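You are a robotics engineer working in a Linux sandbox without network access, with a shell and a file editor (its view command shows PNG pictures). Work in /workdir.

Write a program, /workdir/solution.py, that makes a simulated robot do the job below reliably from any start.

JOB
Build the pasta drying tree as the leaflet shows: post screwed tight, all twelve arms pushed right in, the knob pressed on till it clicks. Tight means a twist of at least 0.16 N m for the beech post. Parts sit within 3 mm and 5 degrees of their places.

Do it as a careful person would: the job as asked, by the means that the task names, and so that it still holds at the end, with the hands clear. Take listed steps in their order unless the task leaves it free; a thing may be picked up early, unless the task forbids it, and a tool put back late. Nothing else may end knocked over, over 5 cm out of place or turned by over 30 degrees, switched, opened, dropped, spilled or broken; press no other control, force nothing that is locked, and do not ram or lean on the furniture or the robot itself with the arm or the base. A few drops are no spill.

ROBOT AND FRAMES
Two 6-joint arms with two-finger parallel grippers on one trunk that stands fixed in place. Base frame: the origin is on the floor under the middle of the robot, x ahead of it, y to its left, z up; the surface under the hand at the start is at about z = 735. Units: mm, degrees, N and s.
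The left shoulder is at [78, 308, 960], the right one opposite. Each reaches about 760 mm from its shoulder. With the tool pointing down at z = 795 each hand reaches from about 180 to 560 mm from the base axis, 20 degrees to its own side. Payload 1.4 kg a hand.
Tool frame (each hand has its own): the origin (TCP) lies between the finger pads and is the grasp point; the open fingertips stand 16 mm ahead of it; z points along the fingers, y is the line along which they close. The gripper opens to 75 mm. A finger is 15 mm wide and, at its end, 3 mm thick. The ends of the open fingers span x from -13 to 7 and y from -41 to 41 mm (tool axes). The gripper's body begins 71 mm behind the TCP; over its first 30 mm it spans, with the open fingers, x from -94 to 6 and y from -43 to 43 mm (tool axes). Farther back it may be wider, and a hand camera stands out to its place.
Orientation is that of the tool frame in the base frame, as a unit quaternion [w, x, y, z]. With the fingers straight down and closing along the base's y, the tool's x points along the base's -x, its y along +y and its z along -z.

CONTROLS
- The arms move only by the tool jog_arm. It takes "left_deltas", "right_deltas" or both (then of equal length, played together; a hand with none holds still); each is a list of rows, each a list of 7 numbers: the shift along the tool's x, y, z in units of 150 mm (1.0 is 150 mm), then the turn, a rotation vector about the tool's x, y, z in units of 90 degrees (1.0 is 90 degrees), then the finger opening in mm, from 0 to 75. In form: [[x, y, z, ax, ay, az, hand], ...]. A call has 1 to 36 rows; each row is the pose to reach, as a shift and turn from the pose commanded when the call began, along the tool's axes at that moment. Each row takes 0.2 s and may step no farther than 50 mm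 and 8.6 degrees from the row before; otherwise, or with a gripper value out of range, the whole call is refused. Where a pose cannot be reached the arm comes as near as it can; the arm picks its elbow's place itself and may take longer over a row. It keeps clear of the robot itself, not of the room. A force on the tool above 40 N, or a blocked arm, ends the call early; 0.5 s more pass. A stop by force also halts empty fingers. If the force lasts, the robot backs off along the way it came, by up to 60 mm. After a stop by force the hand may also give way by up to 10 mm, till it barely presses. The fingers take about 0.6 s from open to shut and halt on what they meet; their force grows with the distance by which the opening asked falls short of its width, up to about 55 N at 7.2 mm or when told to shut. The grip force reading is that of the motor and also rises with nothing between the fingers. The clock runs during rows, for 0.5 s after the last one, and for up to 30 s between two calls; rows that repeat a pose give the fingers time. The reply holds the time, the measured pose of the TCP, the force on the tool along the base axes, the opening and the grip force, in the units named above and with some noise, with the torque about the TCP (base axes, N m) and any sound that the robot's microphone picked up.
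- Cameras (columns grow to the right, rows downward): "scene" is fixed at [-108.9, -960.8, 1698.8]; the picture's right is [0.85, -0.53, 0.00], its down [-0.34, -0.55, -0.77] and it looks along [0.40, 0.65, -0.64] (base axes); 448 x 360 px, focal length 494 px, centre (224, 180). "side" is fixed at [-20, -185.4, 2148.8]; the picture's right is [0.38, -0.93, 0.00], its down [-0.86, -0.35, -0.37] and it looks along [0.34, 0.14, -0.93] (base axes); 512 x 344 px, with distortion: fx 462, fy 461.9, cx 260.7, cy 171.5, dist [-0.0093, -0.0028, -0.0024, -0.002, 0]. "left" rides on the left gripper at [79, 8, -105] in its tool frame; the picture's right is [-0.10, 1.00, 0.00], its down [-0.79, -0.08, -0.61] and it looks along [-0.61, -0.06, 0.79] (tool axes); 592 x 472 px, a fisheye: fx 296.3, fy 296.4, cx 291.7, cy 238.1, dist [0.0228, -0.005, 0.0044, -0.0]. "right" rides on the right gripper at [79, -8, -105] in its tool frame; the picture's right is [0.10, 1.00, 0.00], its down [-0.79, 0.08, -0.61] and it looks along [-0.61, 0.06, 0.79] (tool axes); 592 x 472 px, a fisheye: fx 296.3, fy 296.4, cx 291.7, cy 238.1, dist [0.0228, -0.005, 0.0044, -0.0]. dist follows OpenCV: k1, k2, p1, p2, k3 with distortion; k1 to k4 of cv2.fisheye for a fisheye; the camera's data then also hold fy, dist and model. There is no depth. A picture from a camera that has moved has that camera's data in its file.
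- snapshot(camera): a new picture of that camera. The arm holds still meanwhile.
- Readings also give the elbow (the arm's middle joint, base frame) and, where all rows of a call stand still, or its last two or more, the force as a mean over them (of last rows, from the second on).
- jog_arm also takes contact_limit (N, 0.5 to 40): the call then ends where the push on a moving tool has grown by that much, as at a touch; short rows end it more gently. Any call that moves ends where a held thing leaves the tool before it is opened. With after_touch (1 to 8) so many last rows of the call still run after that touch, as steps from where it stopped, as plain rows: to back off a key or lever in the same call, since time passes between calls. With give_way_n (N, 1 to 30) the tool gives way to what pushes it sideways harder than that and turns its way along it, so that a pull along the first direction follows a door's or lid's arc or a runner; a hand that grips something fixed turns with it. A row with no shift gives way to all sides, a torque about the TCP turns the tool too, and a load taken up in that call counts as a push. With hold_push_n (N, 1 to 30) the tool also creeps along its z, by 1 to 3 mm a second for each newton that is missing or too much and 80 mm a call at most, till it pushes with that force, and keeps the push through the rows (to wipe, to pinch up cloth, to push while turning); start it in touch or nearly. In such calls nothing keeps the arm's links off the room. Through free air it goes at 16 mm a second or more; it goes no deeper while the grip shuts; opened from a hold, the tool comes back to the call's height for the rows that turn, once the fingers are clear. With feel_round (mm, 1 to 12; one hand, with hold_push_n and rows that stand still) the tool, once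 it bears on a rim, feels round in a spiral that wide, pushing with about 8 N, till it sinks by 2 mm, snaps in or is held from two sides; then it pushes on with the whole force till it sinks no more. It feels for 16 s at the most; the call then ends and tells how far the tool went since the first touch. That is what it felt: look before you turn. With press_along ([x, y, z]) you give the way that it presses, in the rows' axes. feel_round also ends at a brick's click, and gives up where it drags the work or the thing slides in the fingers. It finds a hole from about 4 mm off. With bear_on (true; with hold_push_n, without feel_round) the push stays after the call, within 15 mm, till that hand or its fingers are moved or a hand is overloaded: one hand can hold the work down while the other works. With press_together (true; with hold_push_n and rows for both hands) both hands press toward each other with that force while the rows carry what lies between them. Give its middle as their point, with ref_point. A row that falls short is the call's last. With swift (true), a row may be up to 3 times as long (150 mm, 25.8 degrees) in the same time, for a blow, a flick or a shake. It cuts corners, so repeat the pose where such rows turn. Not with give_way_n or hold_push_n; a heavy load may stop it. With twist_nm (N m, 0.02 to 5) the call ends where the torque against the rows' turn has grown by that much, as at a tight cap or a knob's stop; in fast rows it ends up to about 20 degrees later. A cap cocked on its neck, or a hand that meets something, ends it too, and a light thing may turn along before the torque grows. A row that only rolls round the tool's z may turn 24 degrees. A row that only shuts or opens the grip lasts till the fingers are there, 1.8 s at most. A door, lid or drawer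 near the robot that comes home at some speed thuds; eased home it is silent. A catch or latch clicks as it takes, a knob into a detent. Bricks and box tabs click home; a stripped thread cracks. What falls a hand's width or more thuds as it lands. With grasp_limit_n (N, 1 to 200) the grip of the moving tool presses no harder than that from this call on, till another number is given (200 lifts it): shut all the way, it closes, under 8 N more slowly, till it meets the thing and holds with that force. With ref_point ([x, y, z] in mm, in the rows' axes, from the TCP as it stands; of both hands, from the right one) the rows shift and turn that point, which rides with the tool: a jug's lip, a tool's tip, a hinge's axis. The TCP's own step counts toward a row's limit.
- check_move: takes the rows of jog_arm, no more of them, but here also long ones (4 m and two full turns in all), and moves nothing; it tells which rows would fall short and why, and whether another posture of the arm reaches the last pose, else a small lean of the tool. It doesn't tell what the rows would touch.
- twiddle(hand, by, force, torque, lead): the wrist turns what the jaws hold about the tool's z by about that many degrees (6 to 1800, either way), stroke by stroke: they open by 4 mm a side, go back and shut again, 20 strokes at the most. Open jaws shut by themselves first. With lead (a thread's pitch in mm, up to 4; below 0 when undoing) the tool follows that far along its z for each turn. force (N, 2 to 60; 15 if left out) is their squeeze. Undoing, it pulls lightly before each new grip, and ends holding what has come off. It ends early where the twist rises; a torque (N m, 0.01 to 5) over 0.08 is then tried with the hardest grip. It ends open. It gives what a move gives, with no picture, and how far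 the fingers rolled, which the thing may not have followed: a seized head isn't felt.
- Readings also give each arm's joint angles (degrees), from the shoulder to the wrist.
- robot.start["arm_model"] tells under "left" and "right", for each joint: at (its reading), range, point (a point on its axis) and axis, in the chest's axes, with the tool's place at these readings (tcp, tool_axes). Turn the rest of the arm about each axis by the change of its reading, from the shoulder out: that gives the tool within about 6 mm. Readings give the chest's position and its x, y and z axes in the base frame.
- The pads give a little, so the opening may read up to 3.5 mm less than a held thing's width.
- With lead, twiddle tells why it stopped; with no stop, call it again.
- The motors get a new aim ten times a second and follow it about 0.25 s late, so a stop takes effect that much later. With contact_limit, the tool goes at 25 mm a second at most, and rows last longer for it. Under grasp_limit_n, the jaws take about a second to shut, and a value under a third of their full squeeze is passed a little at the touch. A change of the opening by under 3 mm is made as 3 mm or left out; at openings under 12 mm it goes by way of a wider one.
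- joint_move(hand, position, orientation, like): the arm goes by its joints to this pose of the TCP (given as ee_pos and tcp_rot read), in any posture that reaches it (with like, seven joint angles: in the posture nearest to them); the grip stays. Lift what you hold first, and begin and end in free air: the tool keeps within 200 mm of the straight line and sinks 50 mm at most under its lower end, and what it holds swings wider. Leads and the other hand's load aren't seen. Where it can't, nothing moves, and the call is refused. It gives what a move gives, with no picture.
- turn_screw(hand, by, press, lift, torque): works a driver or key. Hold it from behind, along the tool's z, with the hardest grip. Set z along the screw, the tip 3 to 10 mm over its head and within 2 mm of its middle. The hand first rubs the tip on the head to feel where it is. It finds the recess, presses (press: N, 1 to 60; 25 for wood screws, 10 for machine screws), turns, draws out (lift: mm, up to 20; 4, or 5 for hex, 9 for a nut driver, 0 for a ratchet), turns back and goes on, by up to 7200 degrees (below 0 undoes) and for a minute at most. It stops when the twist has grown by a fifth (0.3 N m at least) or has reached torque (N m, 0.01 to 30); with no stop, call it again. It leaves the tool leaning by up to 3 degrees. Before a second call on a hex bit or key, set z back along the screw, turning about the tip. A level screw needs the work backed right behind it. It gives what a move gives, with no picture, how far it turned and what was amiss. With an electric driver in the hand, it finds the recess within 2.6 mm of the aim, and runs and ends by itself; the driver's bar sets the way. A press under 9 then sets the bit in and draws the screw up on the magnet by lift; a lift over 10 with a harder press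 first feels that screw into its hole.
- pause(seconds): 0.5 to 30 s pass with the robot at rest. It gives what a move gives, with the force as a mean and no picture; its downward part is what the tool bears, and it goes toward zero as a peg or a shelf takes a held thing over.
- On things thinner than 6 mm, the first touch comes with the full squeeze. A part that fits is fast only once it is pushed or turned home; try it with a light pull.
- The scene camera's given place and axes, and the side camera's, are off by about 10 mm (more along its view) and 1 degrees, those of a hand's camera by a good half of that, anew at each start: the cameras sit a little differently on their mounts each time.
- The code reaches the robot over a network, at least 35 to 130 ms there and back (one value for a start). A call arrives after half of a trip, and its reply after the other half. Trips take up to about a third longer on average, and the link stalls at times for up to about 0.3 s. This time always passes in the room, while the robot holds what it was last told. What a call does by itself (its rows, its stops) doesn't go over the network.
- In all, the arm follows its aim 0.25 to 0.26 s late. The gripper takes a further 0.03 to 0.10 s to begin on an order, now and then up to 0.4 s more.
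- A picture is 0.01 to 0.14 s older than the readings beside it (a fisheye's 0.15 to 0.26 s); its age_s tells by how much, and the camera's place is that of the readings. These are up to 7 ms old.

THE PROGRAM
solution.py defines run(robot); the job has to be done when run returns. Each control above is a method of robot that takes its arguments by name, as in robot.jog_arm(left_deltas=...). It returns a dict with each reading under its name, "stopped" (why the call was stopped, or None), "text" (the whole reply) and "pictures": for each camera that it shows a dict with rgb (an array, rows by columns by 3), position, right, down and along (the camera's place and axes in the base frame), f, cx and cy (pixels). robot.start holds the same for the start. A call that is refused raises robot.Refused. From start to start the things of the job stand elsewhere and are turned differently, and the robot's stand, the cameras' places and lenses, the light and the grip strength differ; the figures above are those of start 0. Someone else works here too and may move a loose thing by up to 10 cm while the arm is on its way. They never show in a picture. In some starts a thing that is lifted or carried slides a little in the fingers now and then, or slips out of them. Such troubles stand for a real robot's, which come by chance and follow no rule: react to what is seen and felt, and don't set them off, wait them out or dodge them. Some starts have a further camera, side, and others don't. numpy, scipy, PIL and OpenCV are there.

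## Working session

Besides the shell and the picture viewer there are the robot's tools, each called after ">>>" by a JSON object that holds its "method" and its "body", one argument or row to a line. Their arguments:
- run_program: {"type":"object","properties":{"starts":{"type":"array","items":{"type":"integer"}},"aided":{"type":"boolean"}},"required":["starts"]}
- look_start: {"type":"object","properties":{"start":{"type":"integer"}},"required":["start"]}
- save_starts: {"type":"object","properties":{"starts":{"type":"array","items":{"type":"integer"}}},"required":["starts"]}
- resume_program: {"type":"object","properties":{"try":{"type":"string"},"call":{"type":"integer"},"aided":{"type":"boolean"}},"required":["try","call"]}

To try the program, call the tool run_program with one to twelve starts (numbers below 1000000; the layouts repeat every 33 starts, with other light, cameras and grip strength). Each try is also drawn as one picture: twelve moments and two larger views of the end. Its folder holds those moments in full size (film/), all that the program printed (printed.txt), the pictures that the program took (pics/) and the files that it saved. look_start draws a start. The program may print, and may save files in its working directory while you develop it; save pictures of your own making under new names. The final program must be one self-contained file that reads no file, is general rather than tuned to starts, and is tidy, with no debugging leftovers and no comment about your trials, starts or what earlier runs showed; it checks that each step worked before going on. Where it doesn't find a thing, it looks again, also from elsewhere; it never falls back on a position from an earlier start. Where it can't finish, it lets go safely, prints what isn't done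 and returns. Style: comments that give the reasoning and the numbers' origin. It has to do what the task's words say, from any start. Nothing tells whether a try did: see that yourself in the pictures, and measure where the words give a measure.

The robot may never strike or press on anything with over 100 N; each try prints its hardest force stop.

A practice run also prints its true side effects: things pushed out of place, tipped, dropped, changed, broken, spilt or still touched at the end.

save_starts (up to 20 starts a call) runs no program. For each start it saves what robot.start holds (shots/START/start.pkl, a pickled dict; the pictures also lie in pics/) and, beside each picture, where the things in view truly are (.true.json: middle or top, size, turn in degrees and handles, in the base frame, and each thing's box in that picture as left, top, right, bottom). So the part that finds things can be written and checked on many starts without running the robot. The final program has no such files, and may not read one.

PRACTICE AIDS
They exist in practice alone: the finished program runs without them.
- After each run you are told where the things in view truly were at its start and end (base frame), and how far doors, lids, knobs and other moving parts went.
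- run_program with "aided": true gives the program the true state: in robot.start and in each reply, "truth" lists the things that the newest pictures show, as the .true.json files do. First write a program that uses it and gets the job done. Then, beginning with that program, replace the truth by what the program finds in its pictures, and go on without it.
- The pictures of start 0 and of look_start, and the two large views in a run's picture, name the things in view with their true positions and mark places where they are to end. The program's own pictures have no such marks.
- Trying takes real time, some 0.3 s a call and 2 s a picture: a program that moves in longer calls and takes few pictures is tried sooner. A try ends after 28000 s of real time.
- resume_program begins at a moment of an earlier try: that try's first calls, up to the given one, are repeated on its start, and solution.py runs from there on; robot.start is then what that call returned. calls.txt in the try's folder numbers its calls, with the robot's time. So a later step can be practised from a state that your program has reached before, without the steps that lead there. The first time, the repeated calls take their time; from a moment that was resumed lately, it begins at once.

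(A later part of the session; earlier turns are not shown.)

View /workdir/runs/015_start0/film.png

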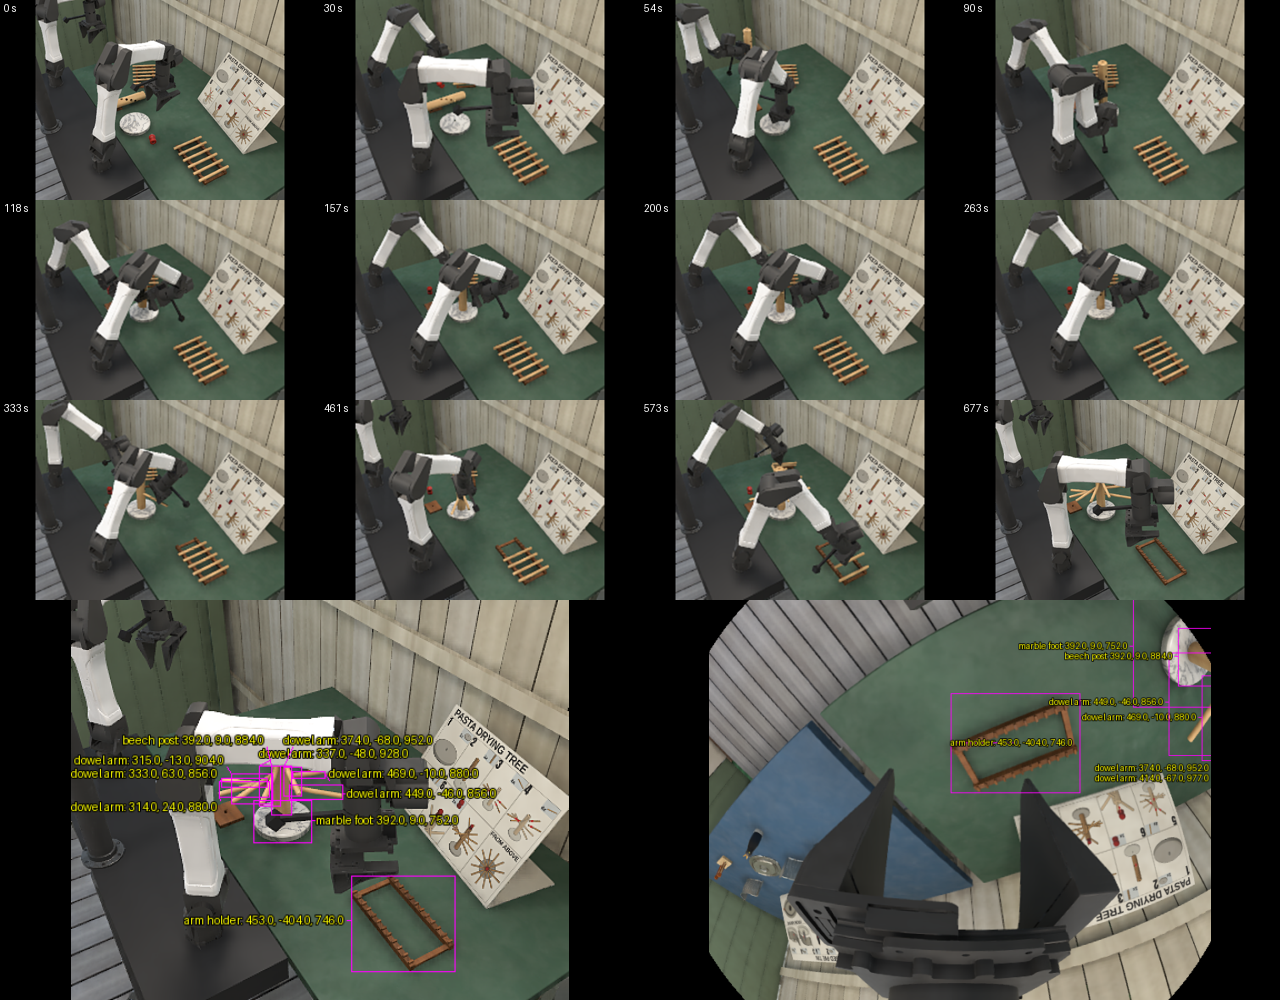

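```bash
cd /workdir && ls /tmp/rp/state*.bin | wc -l; for d in runs/*; do n=$(ls $d/pics 2>/dev/null | wc -l); [ $n -gt 0 ] && echo -n "$d:$n "; done; echo; W=230 ./lg.sh 015_start0 158 166 | cut -c1-330; grep -E "^\[(219|245)\]" runs/015_start0/dbg.txt | grep see; grep -E "^\[(126|153|209|235|262)\]" runs/015_start6/dbg.txt | grep "see"
```

```text
33

[158] play l rows=5 t=340.9 at [363.2 116.1 867.7] lag [19.9 -28.1 16.5 -7.2 -5.4 -2.9] F [-4.6 12.8 1.8] w 10.8 
[158] play r rows=5 t=340.9 at [433. -87.9 866.1] lag [-8.2 25.6 6.8 6.8 1.8 1.1] F [0.2 -13. 1.] w 10.8 
[158] depths [19.77 21.58]
[159] play l rows=3 t=342.2 at [361.8 118.1 865.4] lag [6. -6.6 2.2 -1.6 -1.1 -0.4] F [-0.9 3.4 2.1] w 10.8 
[159] play r rows=3 t=342.2 at [432.9 -89.6 865.3] lag [-0.2 4.9 -0.4 1.1 0.2 0.4] F [3.4 -4.5 1.6] w 10.8 
[160] play l rows=16 t=346.0 at [421.1 113.4 865.6] lag [-2.2 -9.9 3.1 -3.2 0.9 -0.6] F [-2.8 4.3 -1.2] w 10.8 
[160] play r rows=16 t=346.0 at [368.6 -97.3 866.3] lag [3.5 10.3 5.8 2.6 -1. 0.9] F [0.1 -2.9 -1.4] w 10.8 
[161] play l rows=5 t=347.6 at [419.9 112.2 864.9] lag [-4.5 -25.5 9. -7.9 1.4 -1.2] F [-1. 9. -1.3] w 10.8 
[161] play r rows=5 t=347.6 at [370.3 -95.6 867.] lag [14.4 28. 15.8 7.4 -3.8 3.] F [-0.9 -10.5 1.3] w 10.8 
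[161] depths [21.55 21.84]
[162] play l rows=3 t=348.9 at [419.9 113.9 864.] lag [1. -5. 1.7 -1.7 0.3 -0.] F [2. 1.7 0.6] w 10.8 
[162] play r rows=3 t=348.9 at [369.2 -97. 866.] lag [2.4 4.9 0.9 1.4 -0.7 0.5] F [-0.3 -2.8 2.9] w 10.8 
[163] play l rows=9 t=351.5 at [427.1 144.9 912.6] lag [1. 0.9 1.6 -0.3 0. -0.3] F [-0.7 0.1 -1.1] w 28.8 
[163] play r rows=9 t=351.5 at [361.7 -129.9 914.] lag [-0.9 1. 2.1 -0. 0.3 0.4] F [2.5 1. -0.6] w 28.8 
[164] TRUTH marbl[394,10,752,-136,0] dowel[413,87,856,-104,2] dowel[376,-67,856,76,2] beech[394,10,884,-102,0] red t[316,239,757,90,0]
[164] see l tree n=151 share=0.94 m=3 res=0.20 [0.99 0.14 0.59 -0.03 -0.43 1.82 -0.]
[164] see l dowel n=62 share=0.39 m=42 res=0.37 [-11.61 4.05 -1.24 -3.22 0.74 -4.84 0.03]
[164] left in [0.9375, 0.0] [-0.28 1.92 -19.83]
[164] MISHAP Traceback (most recent call last):
[165] play l rows=13 t=354.9 at [258.1 438.3 1041.2] lag [-1.5 0.9 -0.1 0. -0.1 0.8] F [1.1 1.2 0.1] w 28.8 
[166] play r rows=11 t=357.7 at [257.8 -438.8 1039.] lag [-1.2 -0.7 1.7 -0. -0.1 -0.4] F [0.4 -0.7 -0.6] w 28.8 
[219]   see l tree n=152 share=0.94 m=2 res=0.20 [ 1.87  0.91  1.24 -0.01 -0.27  1.31 -0.05]
[219]   see l dowel n=65 share=0.68 m=52 res=0.19 [-14.09   3.62   0.52   1.51  -0.18  -4.65   0.05]
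[245]   see l tree n=151 share=0.92 m=1 res=0.18 [ 1.28  1.52  0.24  0.09 -0.08  1.23 -0.02]
[245]   see l dowel n=65 share=0.70 m=50 res=0.19 [-13.25   3.98   0.52   1.43  -0.2   -4.4    0.05]
[126]   see r tree n=143 share=0.92 m=4 res=0.21 [ 2.69  0.92 -0.41 -0.12 -0.15  0.4   0.01]
[126]   see r dowel n=52 share=0.59 m=68 res=0.15 [16.65 -4.69  2.71 -2.98  0.61 -2.72  0.07]
[153]   see r tree n=140 share=0.92 m=1 res=0.22 [ 0.06  0.35 -0.19 -0.14  0.03  0.13 -0.  ]
[153]   see r dowel n=65 share=0.71 m=55 res=0.24 [-12.75   2.77  -1.36   1.31  -0.43   6.43   0.01]
[209]   see l tree n=149 share=0.93 m=1 res=0.18 [ 1.67 -0.3  -0.05  0.12 -0.19  2.09 -0.02]
[209]   see l dowel n=65 share=0.72 m=55 res=0.17 [-14.83   4.53   0.48  -1.01   0.34  -3.6    0.07]
[235]   see l tree n=145 share=0.92 m=1 res=0.16 [ 0.69 -1.37  0.13  0.02 -0.06  1.78 -0.04]
[235]   see l dowel n=65 share=0.72 m=61 res=0.21 [-15.05   4.37   4.48  -1.33   0.4   -3.44   0.07]
[262]   see l tree n=154 share=0.90 m=1 res=0.22 [ 2.52 -0.17  0.36  0.08 -0.07  2.63  0.02]
[262]   see l dowel n=64 share=0.68 m=57 res=0.19 [-14.32   5.2   -1.31  -0.17  -0.03  -3.69   0.07]
```

```bash
cd /workdir && W=175 ./lg.sh 015_start9 196 236 "see . (rack|knob)|CHECK" | grep -vE "see . dowel n=.*m=[0-4] " | cut -c1-260 | head -90
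```

```text
[196] play l rows=12 t=376.3 at [452.9 230.5 812.4] lag [1.4 0.7 -1. 0.1 -0.1 0.9] F [1.5 -0.3 1.5] w 28.8 
[196] play r rows=12 t=376.3 at [408.5 -346.4 810.4] lag [0.7 -1.6 -0.5 -0.2 -0.1 -0.8] F [-0.7 -0.6 1.1] w 28.8 
[197] see l dowel n=70 share=0.97 m=6 res=0.17 [-0.07 -0.62 0.01 -0.02 -0.12 0.21 0.08]
[198] see r dowel n=65 share=0.95 m=7 res=0.16 [1.15 0.46 0.33 0.11 -0. -0.19 0.07]
[198] see r dowel n=66 share=0.97 m=8 res=0.15 [0.11 1.02 0.15 0.11 0.1 -0.1 0.11]
[199] play l rows=7 t=378.5 at [484.4 234.8 762.5] lag [2. 0.7 -1.7 -0.1 -0.4 -0.1] F [-2.7 0.7 0.1] w 28.8 
[199] play r rows=7 t=378.5 at [439.2 -353.6 758.8] lag [1.9 -1.2 0.5 -0.1 -0.4 -0.4] F [-2.5 1.6 1.5] w 28.8 
[200] play l rows=2 t=379.4 at [487.2 235.7 761.1] lag [1.1 0.6 -2. -0.2 -0.2 -0.1] F [-1.2 -1. 1.4] w 28.8 
[201] play l rows=2 t=381.0 at [487.9 235.8 761.] lag [0.4 0.4 -1.9 0. 0.1 -0.1] F [-0.1 -0.4 0.6] w 10.8 {'grasp_limit_n': 200} 
[201] play r rows=2 t=381.0 at [441.2 -354.3 759.1] lag [-0.1 -0.6 0.2 -0.1 -0.2 -0.3] F [1.7 1. 0.4] w 10.8 {'grasp_limit_n': 200} 
[202] play l rows=5 t=382.6 at [488.5 235.9 803.3] lag [0.1 0.4 0.8 0. 0.1 -0.1] F [2.1 -1.4 -2.2] w 10.8 
[202] play r rows=5 t=382.6 at [440.7 -354.3 802.3] lag [0.4 -0.5 2. -0.1 -0.2 -0.3] F [-0.2 0.3 -2.1] w 10.8 
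[203] TRUTH marbl[409,-42,752,93,0] dowel[518,239,799,7,0] dowel[428,35,881,-104,5] dowel[465,14,856,-136,2] dowel[353,-99,856,45,2] dowel[389,-119,881,76,7] dowel[472,-358,79
[205] play l rows=12 t=385.7 at [356.9 120.8 907.7] lag [-0.1 0.7 -0.8 0.4 0.2 -0.4] F [2. -0.4 -0.8] w 10.8 
[205] play r rows=12 t=385.7 at [458.9 -210.3 905.8] lag [-0.1 2. 0.7 0.1 -0.1 0.4] F [-1.5 0.2 -0.6] w 10.8 
[206] TRUTH marbl[409,-42,752,93,0] dowel[368,92,906,-72,14] dowel[428,35,881,-104,5] dowel[465,14,856,-136,2] dowel[353,-99,856,45,2] dowel[389,-119,881,76,7] dowel[450,-179,
[206] see l tree n=120 share=0.93 m=3 res=0.18 [0.05 -1.42 -0.2 0.11 -0.14 -0.35 -0.05]
[206] see l dowel n=56 share=0.90 m=6 res=0.21 [0.21 -0.71 0.54 -0.45 -0.13 0.06 -0.08]
[206] tip left [0.61 -0.76 44.68]
[207] see r tree n=110 share=0.92 m=5 res=0.22 [0.2 1.46 -0.67 -0.04 -0.2 0.44 0.02]
[207] see r dowel n=56 share=0.73 m=39 res=0.24 [1.06 -3.4 0.45 1.2 0.43 0.13 0.2]
[207] see r dowel n=51 share=0.74 m=24 res=0.08 [-10.28 -5.38 26.17 -1.55 -0.37 4.41 0.01]
[207] tip right [-24.58 -5.64 49.67]
[208] play l rows=7 t=387.9 at [366.4 91.4 910.3] lag [-0.5 -0.2 -1.6 0.5 0.2 0.2] F [-1.7 1.9 -0.7] w 10.8 
[208] play r rows=7 t=387.9 at [451.3 -173.3 880.1] lag [0.4 1.6 1.4 0.3 -0.1 -0.2] F [1.9 0.3 -0.3] w 10.8 
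[209] TRUTH marbl[409,-42,752,93,0] dowel[377,61,908,-73,14] dowel[428,35,881,-104,5] dowel[465,14,856,-136,2] dowel[353,-99,856,45,2] dowel[389,-119,881,76,7] dowel[445,-141,
[209] see l tree n=133 share=0.90 m=1 res=0.19 [-0.01 0.07 -0.36 0.06 0.03 -0.17 -0.08]
[209] see l dowel n=58 share=0.82 m=5 res=0.22 [0.31 -0.68 -0.4 0.07 0.02 0.07 -0.11]
[209] tip left [-0.98 0.16 12.3]
[210] see r tree n=108 share=0.92 m=2 res=0.27 [-0.28 1.09 -0.22 0.03 -0.08 0.11 0.04]
[210] tip right [-0.15 -1.25 12.37]
[211] play l rows=4 t=389.5 at [367.5 84. 908.5] lag [0.8 -0.6 -0.5 -0.1 0. 0.2] F [-1.2 1.2 -0.2] w 10.8 
[211] play r rows=4 t=389.5 at [449. -164.9 880.4] lag [0.4 0.6 1.1 0.1 -0.5 -0.4] F [1.4 0.5 -0.3] w 10.8 
[212] play l rows=2 t=390.4 at [368.1 83.1 910.] lag [1.7 -0.1 -0.1 0. -0.1 0.3] F [-2. 1.9 -1.6] w 10.8 
[213] play l rows=5 t=392.0 at [370. 78.1 911.4] lag [3.9 -6.9 3.7 -1.7 -0.8 -0.6] F [-1.2 2.6 -2.1] w 10.8 
[213] play r rows=5 t=392.0 at [449.9 -162.5 879.7] lag [-4.9 7.3 1.8 1.8 1. 0.8] F [0.4 -3.5 -0.3] w 10.8 
[214] play l rows=22 t=397.0 at [371.6 72. 913.1] lag [7.4 -11. 7.5 -2.6 -2. -1.] F [1. 0. -3.8] w 10.8 
[214] play r rows=22 t=397.0 at [452.4 -152.8 882.8] lag [-13.6 7.6 1.2 2. 3.1 1.5] F [1.9 -1.5 -2.6] w 10.8 
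[215] play l rows=3 t=398.2 at [371.8 69.9 909.1] lag [3.5 -7.4 1.2 -1.5 -0.8 -0.5] F [-4.1 7.7 2.9] w 10.8 
[215] play r rows=3 t=398.2 at [453.2 -148. 881.9] lag [-10.4 3.1 -1.9 0.3 2.2 0.9] F [4.2 -2.1 0.3] w 10.9 
[215] depths [9.76 12.46]
[216] play l rows=5 t=399.8 at [366.9 93.3 911.1] lag [-1.2 0.8 -0.8 0.1 0.3 -0.1] F [2.7 -2. -0.3] w 10.8 
[217] play l rows=3 t=400.9 at [356.5 123. 907.] lag [0.5 -0.2 0.3 0. 0.1 -0.1] F [0.9 -1. 0.2] w 10.8 
[218] TRUTH marbl[407,-39,752,96,0] dowel[367,93,904,-73,14] dowel[424,39,880,-103,2] dowel[461,20,856,-133,2] dowel[355,-98,856,48,2] dowel[393,-117,881,80,4] dowel[448,-116,
[218] see l tree n=116 share=0.95 m=4 res=0.16 [0.19 3.79 0.12 0.08 -0.14 1.27 -0.]
[218] see l dowel n=56 share=0.74 m=9 res=0.22 [-0.15 0.09 1.01 -0.6 -0.15 -0.02 -0.05]
[218] tip left [2.33 -0.14 42.48]
[219] play l rows=5 t=402.6 at [362.6 93.1 911.] lag [0.6 -0.5 -0.5 0.3 0.1 0.4] F [-3.2 2. 0.7] w 10.8 
[220] TRUTH marbl[407,-39,752,96,0] dowel[374,64,909,-72,14] dowel[424,39,880,-103,2] dowel[461,20,856,-133,2] dowel[355,-98,856,48,2] dowel[393,-117,881,80,3] dowel[448,-116,
[220] see l tree n=124 share=0.91 m=3 res=0.16 [-1.4 -0.3 -0.29 0.14 0.03 -0.22 -0.05]
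[220] tip left [-1.58 0.17 12.21]
[221] play l rows=3 t=403.9 at [365.9 84.9 911.] lag [0.2 -0.1 -1.2 -0.2 0.1 0.4] F [-1.5 2.2 0.2] w 10.8 
[222] play r rows=2 t=405.0 at [454.6 -145. 881.7] lag [-13.7 9.4 -0.2 2. 2.8 1.9] F [5.3 -2.9 -0.4] w 10.8 
[223] play l rows=5 t=406.6 at [367. 80.5 911.7] lag [3.7 -7.5 3.9 -1.8 -0.9 -0.5] F [-1.3 2.3 -2.7] w 10.8 
[224] play l rows=21 t=411.3 at [370.6 71.2 914.3] lag [5. -9.1 7.2 -2.3 -1.5 -0.9] F [0.1 0.3 -4.7] w 10.8 
[225] play l rows=3 t=412.5 at [371.4 66.6 912.5] lag [1. -2.1 -1.6 -0. -0.1 0.2] F [-1.6 1.9 1.6] w 10.8 
[225] play r rows=3 t=412.5 at [455.1 -144.8 881.8] lag [-11.4 3.3 -1.8 0.6 2.4 1.2] F [3.8 -0.6 1.1] w 10.8 
[225] depths [15.67 11.92]
[226] play l rows=5 t=414.1 at [371.6 56.3 916.5] lag [15.9 -27.4 19. -6.8 -4.4 -2.1] F [-4.2 7. -2.1] w 10.8 
[226] play r rows=5 t=414.1 at [449. -122.3 888.8] lag [-19. 7.5 -0.4 2.2 4.2 1.6] F [2.6 -0.4 -1.7] w 10.9 
[226] depths [25.57 32.06]
[227] play l rows=3 t=415.2 at [372.2 61.9 914.1] lag [3.7 -5.2 1.6 -1.4 -0.8 -0.2] F [-0.6 1.8 -1.4] w 10.8 
[227] play r rows=3 t=415.2 at [454.3 -129.4 887.6] lag [-13.4 -6.2 -6.1 -1.7 3.1 0.2] F [1.6 1.8 -0.8] w 10.9 
[228] play l rows=15 t=418.8 at [428.5 53.9 915.3] lag [-0.7 -3.8 3. -1.6 0.1 -1.6] F [3.4 -2. -4.] w 10.8 
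[228] play r rows=15 t=418.8 at [401. -139.3 892.7] lag [-3.8 6.2 0.9 1.3 0.5 1.6] F [3.8 -0.7 -2.9] w 10.8 
[229] play l rows=5 t=420.4 at [425.7 51.7 914.2] lag [0.5 -18.5 9.8 -5.2 -0.6 -2.1] F [-1.7 5.1 -3.3] w 10.8 
[229] play r rows=5 t=420.4 at [410.3 -129.3 898.2] lag [-7. 8.9 0.2 1.9 1.3 2.6] F [1.5 -2.2 -1.3] w 10.8 
[229] depths [31.47 38.43]
[230] play l rows=3 t=421.5 at [427.1 55.9 912.9] lag [4.3 1.3 0.6 0.3 -0.9 0.6] F [2.3 -0.8 1.2] w 10.8 
[230] play r rows=3 t=421.5 at [405.9 -141.6 890.3] lag [-10.2 -2.3 -6.7 -0.5 2.5 0.6] F [1.7 -0.5 0.8] w 10.8 
[231] play l rows=9 t=424.1 at [423.7 91.1 959.5] lag [-0.5 0.7 1.2 0.1 0.3 -0.1] F [0.7 -0.9 -1.8] w 28.8 
[231] play r rows=9 t=424.1 at [382.2 -172.3 934.8] lag [0. -0.6 0.9 0.1 0.1 0.4] F [-0.9 0.3 -1.3] w 28.8 
[232] TRUTH marbl[405,-53,752,65,0] dowel[422,26,905,-102,17] dowel[460,4,880,-134,2] dowel[481,-29,856,-163,3] dowel[330,-78,856,18,2] dowel[354,-114,880,50,2] dowel[534,-219
[232] see l tree n=153 share=0.89 m=7 res=0.19 [-6.39 -8.53 1.29 -0.01 -0.03 -0.57 -0.06]
[232] left in [0.8929788684389912, 0.8620689655172413] [-3.14 -0.34 -17.6]
[233] see r tree n=163 share=0.94 m=4 res=0.25 [1.57 -2.22 -0.2 -0.07 0.06 0.28 -0.]
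[233] see r dowel n=56 share=0.32 m=12 res=0.18 [-6.32 0.07 1.34 -2.98 0.58 0.66 0.1]
[233] left in [0.9425717852684146, 0.3246753246753247] [-10.83 15.89 -37.51]
[233] MISHAP Traceback (most recent call last):
[234] play r rows=9 t=426.7 at [358.5 -203.7 978.7] lag [-0.1 -0. 1.3 0. 0.1 0.1] F [-0.7 1.1 -1.4] w 28.8 
[235] play l rows=13 t=429.9 at [261.4 432.4 1040.4] lag [-1.8 0. -0.6 0.1 0.2 0.8] F [1.1 0.6 -0.4] w 28.8 
[236] play r rows=11 t=432.6 at [256.6 -436.6 1039.2] lag [-1.1 -0.1 0.9 -0.2 0.2 -0.6] F [-2.6 0.7 -1.5] w 28.8 
```

```bash
cd /workdir && W=400 ./lg.sh 015_start9 232 250 "see |CHECK|play" | cut -c1-400 | head -12; echo ...; W=190 ./lg.sh 015_start9 248 258 "see . (rack|knob|tree)|CHECK|TRUTH|play l" | head -40; echo ...;  W=190 ./lg.sh 015_start9 273 280 "see . (rack|knob|tree)|CHECK|TRUTH|play l|see l" | head -20; echo ...; W=190 ./lg.sh 015_start9 300 326 "see . (rack|knob|tree|fing)|CHECK|TRUTH|play l|see l" | head -50
```

```text
[232] TRUTH marbl[405,-53,752,65,0] dowel[422,26,905,-102,17] dowel[460,4,880,-134,2] dowel[481,-29,856,-163,3] dowel[330,-78,856,18,2] dowel[354,-114,880,50,2] dowel[534,-219,741,35,138] beech[405,-53,884,-162,0] red t[298,-301,757,-90,0]
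[232] left in [0.8929788684389912, 0.8620689655172413] [-3.14 -0.34 -17.6]
[233] left in [0.9425717852684146, 0.3246753246753247] [-10.83 15.89 -37.51]
[233] MISHAP Traceback (most recent call last):
[248] foot 0.94 [405. -54. 0.]
[248] stray 0.83 [537. -219. 0.] 34 6.0
...
[248] see r fingers n=71 share=0.98 m=1 res=0.10 [-0.03 -0.14 0.02 -0.01 0.01 0.01 -0.04]
[248] foot 0.94 [405. -54. 0.]
[248] see l dowel n=54 share=0.67 m=11 res=0.22 [-0.47 -2.42 -1.83 0.58 -0.2 -0.88 -0.37]
[248] see l dowel n=57 share=1.00 m=3 res=0.12 [3.19 1.44 -0.77 -0.01 0.33 -0.29 -0.02]
[248] see l dowel n=58 share=1.00 m=0 res=0.13 [1.08 0.5 0.26 0.02 -0.05 -0.24 -0.01]
[248] see l dowel n=55 share=1.00 m=2 res=0.13 [3.15 0.53 -0.69 -0.05 0.32 -0.01 -0.04]
[248] see l dowel n=26 share=0.52 m=4 res=0.22 [-0.3 1.69 -4.02 3.84 -0.48 -2.08 0.09]
[248] see r dowel n=40 share=0.94 m=1 res=0.07 [-1.71 0.79 0.64 -0.22 -0.01 -0.49 0.06]
[248] see r dowel n=49 share=1.00 m=39 res=0.10 [10.7 17.48 -1.27 0.33 0.21 -0.17 -0.03]
[248] see r dowel n=46 share=1.00 m=3 res=0.11 [5.24 -1.99 0.88 -0.06 -0.12 0.08 -0.04]
[248] see r dowel n=55 share=1.00 m=4 res=0.12 [4.01 -0.31 -0.94 0.11 0.42 -0.13 0.02]
[248] see r dowel n=51 share=0.04 m=0 res=0.19 [-0.58 0.67 0.26 -0.4 0.21 -0.72 0.01]
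[248] see l dowel n=65 share=1.00 m=4 res=0.12 [-0.88 -1.67 -0.59 -0.14 -0.06 0.45 -0.01]
[248] see l dowel n=64 share=1.00 m=1 res=0.12 [0.85 -0.25 -0.23 -0.01 -0.13 0.11 -0.02]
[248] see l dowel n=62 share=1.00 m=2 res=0.11 [-1.45 -0.39 0.81 -0. -0.02 -0.01 -0.]
[248] see r dowel n=46 share=0.24 m=2 res=0.12 [0.67 3.2 -0.69 0.06 0.07 0.63 -0.04]
[248] see r dowel n=56 share=0.93 m=6 res=0.11 [-1.64 1.44 -0.94 0.06 -0.02 -0.15 -0.08]
[248] see r dowel n=60 share=0.98 m=6 res=0.19 [-0.82 0.22 0.73 -0.04 -0.23 -0.17 -0.23]
[248] see r dowel n=14 share=0.00 m=0 res=0.00 [0. 0. 0. 0. 0. 0. 0.]
[248] see l dowel n=56 share=0.89 m=4 res=0.18 [0.51 1.35 -1.67 0.22 0.24 0.35 -0.14]
[248] see l dowel n=64 share=1.00 m=4 res=0.11 [0.46 -1.58 0.05 -0.02 -0.14 -0.24 0.07]
[248] see l dowel n=63 share=0.98 m=1 res=0.13 [0.55 -0.35 0.36 0.01 -0.08 -0.06 0.03]
[248] see l dowel n=60 share=0.95 m=2 res=0.09 [0.88 -0.23 0.03 -0.01 0.05 0.03 0.02]
[248] see l dowel n=40 share=0.22 m=5 res=0.67 [-0.41 0.53 0.43 -1.8 -0.77 -3.4 0.03]
[248] see r dowel n=25 share=0.88 m=1 res=0.20 [-0.11 -0.86 -1.17 -0.09 -0.09 0.18 0.01]
[248] see r dowel n=38 share=0.97 m=2 res=0.11 [0.48 1.69 -0.85 0.13 0.01 0.06 -0.04]
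[248] see r dowel n=51 share=0.02 m=0 res=0.04 [-0.63 0.79 0.3 -0.25 0.14 -0.4 0.]
[248] see l dowel n=54 share=0.98 m=7 res=0.22 [0.1 -0.86 0.05 0.12 -0.15 0.42 -0.27]
[248] see l dowel n=60 share=0.99 m=3 res=0.12 [-0.15 -0.78 0.98 -0.03 -0.13 -0.15 -0.02]
[248] see l dowel n=64 share=0.98 m=1 res=0.13 [-0.19 -0.25 0.43 0. -0.04 -0.05 0.05]
[248] see l dowel n=67 share=1.00 m=3 res=0.13 [-0.7 -0.22 0.33 0.02 -0.12 -0.13 -0.05]
[248] see r dowel n=28 share=0.04 m=0 res=0.01 [0.19 0.86 -0.01 0.01 0. 0.03 0.]
[248] see r dowel n=68 share=1.00 m=4 res=0.09 [-1.25 -0.19 0.42 -0.05 -0.1 0.14 0.09]
[248] see r dowel n=66 share=1.00 m=4 res=0.09 [-0.71 0.12 0.93 -0.07 -0.16 0.23 0.08]
[248] see r dowel n=62 share=0.72 m=25 res=0.20 [4.7 -9.19 -6.74 3.25 -1.67 5.59 0.04]
[248] stray 0.83 [537. -219. 0.] 34 6.0
[248] see r dowel n=56 share=1.00 m=1 res=0.12 [2.21 -0.71 -0.17 -0.87 1.24 0.2 -0.1]
[248] see r dowel n=66 share=1.00 m=8 res=0.14 [-6.08 0.22 6.14 -0.38 0.35 -0.25 -0.17]
[248] see r dowel n=63 share=1.00 m=4 res=0.14 [-0.45 0.45 -1.17 0.18 -0.15 -0.05 -0.23]
[248] see r dowel n=62 share=0.98 m=10 res=0.12 [2.99 -0.01 -3.3 -0.44 -1.27 0.8 -0.16]
...
[273] play r rows=13 t=482.7 at [402.3 -381.7 810.9] lag [0.7 -1.2 0.2 -0.1 0. -0.7] F [-0.1 -1.1 1.2] w 28.5 
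[275] see r dowel n=72 share=1.00 m=3 res=0.11 [-0.37 -1.84 -0.22 -0.11 0.09 0.05 0.15]
[275] see r dowel n=67 share=0.97 m=3 res=0.13 [-0.29 -0.36 -0.01 -0.01 0.14 -0.18 0.13]
[276] play r rows=7 t=484.9 at [432.7 -390.1 760.3] lag [2. -0.2 0.4 -0.3 -0.2 -0.3] F [-2.2 0.7 1.1] w 28.5 
[277] play r rows=2 t=486.0 at [434.3 -390.3 760.7] lag [0.4 0. 0. -0.2 -0. -0.2] F [-1.5 0.7 0.5] w 10.8 {'grasp_limit_n': 200} 
[278] play r rows=5 t=487.6 at [434.6 -390.4 804.4] lag [0.1 0.1 1.4 -0.3 -0.2 -0.1] F [-0.3 -0.8 -1.1] w 10.8 
[280] see r dowel n=52 share=0.92 m=3 res=0.20 [0.12 -0.68 0.48 0. 0.02 -0.22 -0.03]
...
[300] play r rows=12 t=518.1 at [391.2 -419.1 817.5] lag [0.9 -1.5 0.4 0. 0. -0.7] F [-1.6 0.3 0.] w 28.8 
[302] see r dowel n=73 share=1.00 m=1 res=0.12 [-0.38 -0.52 -0.09 -0.03 0.08 0.03 0.12]
[303] play r rows=7 t=520.2 at [434. -434. 776.6] lag [-10.4 6.4 -9.1 1.6 2.6 -0.3] F [-6.7 3.4 19.8] w 28.7 
[304] play r rows=4 t=521.6 at [435.3 -435. 778.9] lag [-1.4 1.1 -0.7 0.2 0.1 0.1] F [-0.4 1.1 4.9] w 28.8 
[305] play r rows=2 t=523.1 at [437. -435.5 779.7] lag [-3.1 1.6 -1.6 0.3 0.6 0.2] F [0. 0.8 1.7] w 0.0 {'grasp_limit_n': 200} 
[305] MISHAP 0][0]()
[307] play r rows=9 t=527.2 at [404.2 -427.2 827.2] lag [-1.5 -0.3 1.1 -0. 0.2 0.3] F [1.5 -0.4 -1.2] w 18.0 
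[309] play r rows=10 t=532.4 at [257.5 -436.1 1039.4] lag [-2.4 -0.6 1. -0.1 0.2 -0.6] F [0.7 -0.8 -1.3] w 18.0 
[310] play r rows=5 t=534.0 at [280.2 -319.7 1051.5] lag [-0.2 0.2 0.2 -0.3 0. 0.] F [2.3 0.1 1.6] w 75.0 
[313] play r rows=9 t=536.5 at [434.4 -240.8 1043.4] lag [1.3 1. -0.2 0.1 -0.2 -0.2] F [-2.5 0.5 -1.3] w 75.0 
[316] play r rows=10 t=539.2 at [344.3 -140.1 1040.8] lag [-0.9 1.2 0.1 0.2 -0.2 0.5] F [2.1 1.5 1.] w 75.0 
[319] play r rows=10 t=541.9 at [408.3 -358.8 1040.5] lag [0.4 -0.3 0.5 0.3 0. 0.4] F [2.2 0.1 1.8] w 75.0 
[321] foot 0.9 [402. -51. 0.]
[321] see r dowel n=46 share=0.74 m=5 res=0.10 [-0.75 -4.31 0.25 -0.08 0.05 1.75 -0.03]
[321] see r dowel n=16 share=0.27 m=0 res=0.06 [0.06 -0.01 0.07 0.43 0.06 -0.33 0.]
[321] see r dowel n=56 share=0.70 m=5 res=0.10 [5.47 0.41 -0.19 0.02 -0.18 0.17 -0.19]
[321] see r dowel n=21 share=0.00 m=0 res=0.00 [0. 0. 0. 0. 0. 0. 0.]
[321] see r dowel n=68 share=0.81 m=3 res=0.15 [2.02 0.81 0.47 -0.03 -0.21 0.44 0.08]
[321] see r dowel n=62 share=0.71 m=1 res=0.18 [1.82 -0.76 -0.48 0.32 -0.18 0.33 0.04]
[322] play r rows=10 t=547.7 at [394.7 -428.5 817.5] lag [0.8 -1.1 -0. 0.4 -0.3 -0.5] F [0.3 0. 1.7] w 30.5 
[323] see r dowel n=74 share=0.85 m=10 res=0.10 [3.94 -1.56 4.77 -0.17 -0.64 0.02 -0.04]
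[324] play r rows=7 t=549.8 at [436.8 -439.7 776.1] lag [-8.1 4.1 -7.9 1.2 1.8 -0.4] F [-6.1 1.1 15.1] w 30.4 
[325] play r rows=4 t=551.1 at [438.3 -440.4 778.2] lag [-1.5 0.6 -0.6 0.1 0.2 0.1] F [-2.1 0.7 2.9] w 30.5 
[326] play r rows=2 t=552.3 at [438.7 -440.8 779.1] lag [-1.9 1.1 -1.5 0.4 0.6 0.2] F [0.8 -0.9 0.2] w 0.0 {'grasp_limit_n': 200} 
[326] MISHAP 0][0]()
```

```bash
cd /workdir && python3 - <<'E'
import json
L=[json.loads(l) for l in open('runs/015_start9/calls.jsonl')]
r=[l for l in L if l['n']==207][0]['r']; t=r['truth']; t=t['things'] if isinstance(t,dict) else t
for x in t[:3]+t[-2:]: print(x)
last={}
for l in L:
    t=l['r'].get('truth')
    if not t: continue
    t=t['things'] if isinstance(t,dict) else t
    for x in t:
        if 'holder' in x['name']:
            k=(x['name'],x['centre'][1]>0); v=[round(c) for c in x['centre']]+[round(x['yaw'])]
            if k not in last or max(abs(a-b) for a,b in zip(v,last[k]))>1: print(l['n'],k,v); last[k]=v
E
```

```text
{'name': 'marble foot', 'centre': [409.0, -42.0, 752.0], 'size': [150.0, 150.0, 35.0], 'yaw': 93.0, 'tilt': 0, 'foot_top_z': [735.0, 770.0]}
{'name': 'dowel arm', 'centre': [502.0, 352.0, 757.0], 'size': [150.0, 12.0, 12.0], 'yaw': 7.0, 'tilt': 0, 'foot_top_z': [751.0, 763.0]}
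{'name': 'dowel arm', 'centre': [507.0, 314.0, 757.0], 'size': [150.0, 12.0, 12.0], 'yaw': 7.0, 'tilt': 0, 'foot_top_z': [751.0, 763.0]}
{'name': 'red top knob', 'centre': [298.0, -301.0, 757.0], 'size': [32.0, 32.0, 45.0], 'yaw': -90.0, 'tilt': 0, 'foot_top_z': [735.0, 780.0]}
{'name': 'post holder', 'centre': [376.0, 94.0, 746.0], 'size': [80.0, 70.0, 22.0], 'yaw': -79.0, 'tilt': 0, 'foot_top_z': [735.0, 757.0]}
0 ('arm holder', False) [467, -377, 746, -101]
4 ('arm holder', True) [514, 258, 746, -83]
7 ('post holder', True) [376, 83, 746, -83]
134 ('post holder', True) [375, 92, 746, -81]
137 ('post holder', True) [376, 94, 746, -79]
171 ('arm holder', False) [469, -377, 746, -101]
173 ('arm holder', True) [514, 256, 746, -82]
306 ('arm holder', False) [489, -385, 746, -99]
324 ('arm holder', False) [502, -386, 746, -95]
```

```bash
cd /workdir && cat > moved.py <<'E'
"""moved.py run : low dowels and holders that turn up where none was before"""
import json,sys,numpy as np
L=[json.loads(l) for l in open(f'/workdir/runs/{sys.argv[1]}/calls.jsonl')]
seen=[]
for l in L:
    t=l['r'].get('truth')
    if not t: continue
    t=t['things'] if isinstance(t,dict) else t
    for x in t:
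        if ('holder' in x['name'] or x['name']=='dowel arm') and x['centre'][2]<775:
            c=np.array(x['centre']); near=[s for s in seen if s[0]==x['name'] and np.linalg.norm(s[1]-c)<3.5]
            if near: near[0][2]=l['n']; continue
            if l['n']>12:
                o=min((s for s in seen if s[0]==x['name']),key=lambda s:np.linalg.norm(s[1]-c),default=None)
                print(l['n'],x['name'],c,x['yaw'],'nearest before',o and (o[1],'last seen',o[2]))
            seen.append([x['name'],c,l['n']])
E
for s in 9 11 14 0 6; do echo == $s; python3 moved.py 015_start$s | head -24; done
```

```text
== 9
134 post holder [375.  92. 746.] -81.0 nearest before (array([376.,  83., 746.]), 'last seen', 133)
146 dowel arm [ 460. -433.  757.] -11.0 nearest before (array([ 456., -433.,  757.]), 'last seen', 145)
146 dowel arm [ 457. -450.  757.] -11.0 nearest before (array([ 456., -433.,  757.]), 'last seen', 145)
231 dowel arm [ 534. -219.  741.] 35.0 nearest before (array([ 485., -284.,  757.]), 'last seen', 146)
277 dowel arm [ 467. -395.  757.] -11.0 nearest before (array([ 463., -395.,  757.]), 'last seen', 276)
303 dowel arm [ 482. -439.  757.] -10.0 nearest before (array([ 460., -433.,  757.]), 'last seen', 302)
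303 dowel arm [ 479. -458.  757.] -10.0 nearest before (array([ 482., -439.,  757.]), 'last seen', 303)
306 arm holder [ 489. -385.  746.] -99.0 nearest before (array([ 467., -377.,  746.]), 'last seen', 280)
324 dowel arm [ 499. -443.  757.] -5.0 nearest before (array([ 482., -439.,  757.]), 'last seen', 323)
324 dowel arm [ 499. -463.  757.] -5.0 nearest before (array([ 499., -443.,  757.]), 'last seen', 324)
324 arm holder [ 502. -386.  746.] -95.0 nearest before (array([ 489., -385.,  746.]), 'last seen', 323)
== 11
106 dowel arm [ 418. -200.  762.] -15.0 nearest before (array([ 415., -204.,  757.]), 'last seen', 105)
106 dowel arm [ 421. -226.  757.] -17.0 nearest before (array([ 405., -240.,  757.]), 'last seen', 105)
106 dowel arm [ 424. -219.  766.] -10.0 nearest before (array([ 421., -226.,  757.]), 'last seen', 106)
106 dowel arm [ 445. -172.  764.] 87.0 nearest before (array([ 418., -200.,  762.]), 'last seen', 106)
106 dowel arm [ 500. -129.  741.] 109.0 nearest before (array([ 445., -172.,  764.]), 'last seen', 106)
107 dowel arm [ 425. -210.  760.] -12.0 nearest before (array([ 424., -219.,  766.]), 'last seen', 106)
110 dowel arm [ 489. -119.  741.] 108.0 nearest before (array([ 500., -129.,  741.]), 'last seen', 109)
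110 dowel arm [ 447. -121.  741.] 106.0 nearest before (array([ 489., -119.,  741.]), 'last seen', 110)
110 dowel arm [ 517. -124.  741.] 106.0 nearest before (array([ 500., -129.,  741.]), 'last seen', 109)
138 dowel arm [448. 449. 741.] 120.0 nearest before (array([286., 463., 757.]), 'last seen', 106)
199 dowel arm [422. 447. 741.] -90.0 nearest before (array([448., 449., 741.]), 'last seen', 167)
242 dowel arm [369.  87. 765.] 64.0 nearest before (array([266., 274., 757.]), 'last seen', 134)
252 dowel arm [418. 446. 773.] -90.0 nearest before (array([422., 447., 741.]), 'last seen', 208)
== 14
141 dowel arm [299.   2. 742.] -60.0 nearest before (array([ 307., -146.,  757.]), 'last seen', 137)
151 dowel arm [ 389. -387.  741.] -120.0 nearest before (array([ 254., -328.,  757.]), 'last seen', 150)
199 dowel arm [ 419. -358.  741.] -120.0 nearest before (array([ 389., -387.,  741.]), 'last seen', 159)
241 dowel arm [ 419. -387.  741.] 90.0 nearest before (array([ 419., -358.,  741.]), 'last seen', 207)
323 dowel arm [ 390. -356.  742.] -120.0 nearest before (array([ 419., -358.,  741.]), 'last seen', 207)
379 dowel arm [271. 300. 742.] -91.0 nearest before (array([399., 297., 757.]), 'last seen', 291)
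== 0
29 post holder [278. 113. 746.] -90.0 nearest before (array([283., 117., 746.]), 'last seen', 28)
== 6
13 arm holder [506. 382. 746.] -106.0 nearest before (array([ 429., -300.,  746.]), 'last seen', 12)
```

```bash
cd /workdir && W=190 ./lg.sh 015_start9 138 148 "see |CHECK|TRUTH" | head -24; echo; W=190 ./lg.sh 015_start11 98 108 "see |CHECK|TRUTH" | head -24; python3 - <<'E'
import json
for run,ns in (('015_start9',(143,144,145,146)),('015_start11',(103,104,105,106))):
    for l in map(json.loads,open(f'/workdir/runs/{run}/calls.jsonl')):
        if l['n'] in ns: print(run,l['n'],l['name'],list(l['kw']) ,l['kw'].get('camera'),l['r'].get('right_joint angles'),l['r'].get('right_ee_pos'), 'truth' in l['r'])
E
```

```text
[138] play l rows=17 t=294.1 at [415.9 -33. 845.3] lag [-4.4 -2.3 0.1 -0.9 1.4 0.5] F [-0.7 2.8 2.1] w 71.7 
[139] veins -66.0 0.45 0.2 0.02
[139] holes 1.35 [1.35]
[139] hole slide -4.0
[139] facing 24.19 9.19 0.6
[140] play l rows=10 t=296.8 at [363.4 -41.2 858.8] lag [-3.9 -1.7 4.5 -1.2 1.2 0.2] F [1.5 -0.2 -1.8] w 71.7 
[141] play l rows=23 t=302.7 at [258.7 432.3 1038.7] lag [-0.7 -1.2 0.6 0.2 0.4 -0.2] F [2.3 0.4 1.] w 71.7 
[141] play r rows=23 t=302.7 at [258.6 -436.6 1038.8] lag [-2.4 -0.2 1. -0.4 0. -0.7] F [2.3 -1.6 0.9] w 75.0 
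[142] play l rows=10 t=305.4 at [468. 156. 813.5] lag [1.6 0.6 -2.4 0.2 -0.1 0.2] F [-0.4 -0.7 1.9] w 31.7 
[142] play r rows=10 t=305.4 at [425.3 -273.7 811.1] lag [-0.1 0.4 -0.7 -0.1 -0.2 -0.2] F [0.9 -0.6 1.4] w 30.2 
[145] play l rows=7 t=307.6 at [499.6 160.2 760.6] lag [1.8 0.4 -0.4 0.1 -0.2 -0.2] F [-2.6 0.5 1.2] w 31.7 
[145] play r rows=7 t=307.6 at [454.2 -279.2 759.4] lag [1.5 -0.3 0.3 -0. -0.6 0.3] F [-2.1 0.2 1.] w 30.2 
[146] play l rows=2 t=308.8 at [500.3 159.9 761.] lag [1.1 0.7 -0.8 0.1 -0. 0.2] F [-3.4 1.2 1.9] w 10.8 {'grasp_limit_n': 200} 
[146] play r rows=2 t=308.8 at [456.7 -278.7 760.9] lag [-1. -0.8 -1.2 -0.2 0.5 0.2] F [-0.5 0.4 1.5] w 10.8 {'grasp_limit_n': 200} 
[147] play l rows=5 t=310.3 at [500.8 159.3 803.3] lag [0.6 1.2 2. 0.1 -0. 0.2] F [0.4 -0.2 -1.7] w 10.8 
[147] play r rows=5 t=310.3 at [455. -278.6 802.1] lag [0.8 -0.9 2.7 -0.1 -0.2 0.1] F [-0.4 1.1 -2.4] w 10.8 

[98] play r rows=17 t=243.9 at [380.6 42.1 846.8] lag [-0.3 -1.6 -1.6 0.1 -0.1 0.3] F [-3.7 -1.9 1.9] w 72.0 
[99] veins -50.0 0.66 0.18 0.18
[99] holes 1.99 [1.99]
[99] hole slide 0.0
[99] facing 7.42 -7.58 0.45
[100] play r rows=10 t=246.7 at [389.9 -12.7 863.8] lag [0.4 -1.1 2.6 0.5 -0.2 0.2] F [0.1 0.9 -2.7] w 72.0 
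[101] play l rows=13 t=250.0 at [256.7 437.5 1039.9] lag [-1.6 -0.4 0.8 0.1 0.1 0.3] F [0.7 0.5 -0.1] w 74.9 
[101] play r rows=13 t=250.0 at [255.4 -441. 1042.8] lag [0.2 0.2 -0. -0.2 0.2 -0.3] F [-0.1 -0.2 -1.1] w 72.0 
[102] play l rows=10 t=253.2 at [222.9 471.1 819.9] lag [0.2 -0.6 1.4 0.3 -0.5 -0.2] F [1.2 1.8 -0.8] w 30.1 
[102] play r rows=10 t=253.2 at [353.3 -189.7 812.] lag [0.8 2.4 -2.3 -0.2 -0.2 -0.1] F [-1.6 -0.5 1.4] w 29.0 
[105] play l rows=9 t=256.1 at [251.2 467.5 767.8] lag [-0.6 0.2 -0.4 0.1 0. 0.2] F [0.3 0. 1.8] w 30.1 
[105] play r rows=9 t=256.1 at [384.9 -195.3 758.8] lag [0.7 -1.2 0.7 0.1 -0.1 0.3] F [-1.7 0.1 1.2] w 29.0 
[106] play l rows=2 t=257.3 at [251.3 467.6 767.9] lag [-0.7 0.2 -0.5 0.1 0. 0.1] F [-0.4 -0.5 0.1] w 10.6 {'grasp_limit_n': 200} 
[106] play r rows=2 t=257.3 at [388.7 -193.1 760.6] lag [-3.1 -3.4 -1.1 -0.4 0.8 0.1] F [-0.8 -0.3 2.3] w 10.6 {'grasp_limit_n': 200} 
[107] play l rows=6 t=259.2 at [250.6 467.9 810.7] lag [0.1 -0.1 1.5 0.2 0. -0.1] F [1.1 0.8 -2.7] w 10.6 
[107] play r rows=6 t=259.2 at [383.6 -195.8 803.1] lag [2. -0.7 1.2 0. -0.1 0.] F [0.1 0.4 -2.] w 10.9 
015_start9 143 snapshot ['camera'] left None None True
015_start9 144 snapshot ['camera'] right None None True
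015_start9 145 jog_arm ['left_deltas', 'right_deltas'] None [5.4, 30.7, 0.0, 125.8, -7.8, 99.4, 16.9] [456.1, -276.8, 758.8] True
015_start9 146 jog_arm ['left_deltas', 'right_deltas', 'grasp_limit_n'] None [5.5, 30.6, 0.0, 126.2, -9.2, 99.2, 16.8] [458.7, -275.9, 760.6] True
015_start11 103 snapshot ['camera'] left None None True
015_start11 104 snapshot ['camera'] right None None True
015_start11 105 jog_arm ['left_deltas', 'right_deltas'] None [23.3, 24.9, 0.0, 136.0, -7.1, 109.6, 34.1] [385.5, -195.2, 756.9] True
015_start11 106 jog_arm ['left_deltas', 'right_deltas', 'grasp_limit_n'] None [23.3, 24.8, 0.0, 136.0, -8.1, 109.4, 34.0] [389.5, -193.0, 758.9] True
```

```bash
cd /workdir && python3 - <<'E'
import json
for l in map(json.loads,open('runs/015_start11/calls.jsonl')):
    if l['n'] in (104,105,106,107):
        t=l['r']['truth']; t=t['things'] if isinstance(t,dict) else t
        print(l['n'],[(x['name'][:5],x['centre'],x['yaw'],x['tilt']) for x in t if x['centre'][1]<-100 and x['name']!='red top knob'])
        if l['n']==104: print([x for x in t if 'holder' in x['name']])
E
ls *.png /tmp/*.png /tmp/rp/*.png 2>/dev/null | wc -l; ls -t *.png /tmp/*.png 2>/dev/null | head -40 | tr '\n' ' '; find runs -name '*.png' | grep -v film.png | head
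```

```text
104 [('dowel', [415.0, -204.0, 757.0], -15.0, 0), ('dowel', [405.0, -240.0, 757.0], -15.0, 0), ('dowel', [395.0, -277.0, 757.0], -15.0, 0), ('dowel', [386.0, -314.0, 757.0], -15.0, 0), ('dowel', [376.0, -350.0, 757.0], -15.0, 0), ('dowel', [366.0, -387.0, 757.0], -15.0, 0), ('arm h', [391.0, -295.0, 746.0], -105.0, 0)]
[{'name': 'arm holder', 'centre': [391.0, -295.0, 746.0], 'size': [224.0, 112.0, 22.0], 'yaw': -105.0, 'tilt': 0, 'foot_top_z': [735.0, 757.0]}]
105 [('dowel', [415.0, -204.0, 757.0], -15.0, 0), ('dowel', [405.0, -240.0, 757.0], -15.0, 0), ('dowel', [395.0, -277.0, 757.0], -15.0, 0), ('dowel', [386.0, -314.0, 757.0], -15.0, 0), ('dowel', [376.0, -350.0, 757.0], -15.0, 0), ('dowel', [366.0, -387.0, 757.0], -15.0, 0), ('arm h', [391.0, -295.0, 746.0], -105.0, 0)]
106 [('dowel', [418.0, -200.0, 762.0], -15.0, 27), ('dowel', [421.0, -226.0, 757.0], -17.0, 21), ('dowel', [424.0, -219.0, 766.0], -10.0, 137), ('dowel', [445.0, -172.0, 764.0], 87.0, 124), ('dowel', [416.0, -201.0, 777.0], 94.0, 50), ('dowel', [500.0, -129.0, 741.0], 109.0, 105)]
107 [('dowel', [413.0, -203.0, 803.0], -15.0, 27), ('dowel', [421.0, -226.0, 757.0], -16.0, 23), ('dowel', [425.0, -210.0, 760.0], -12.0, 62), ('dowel', [459.0, -166.0, 782.0], 92.0, 36), ('dowel', [447.0, -172.0, 786.0], 93.0, 39), ('dowel', [502.0, -129.0, 741.0], 109.0, 125), ('arm h', [393.0, -296.0, 746.0], -107.0, 0)]
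0
```

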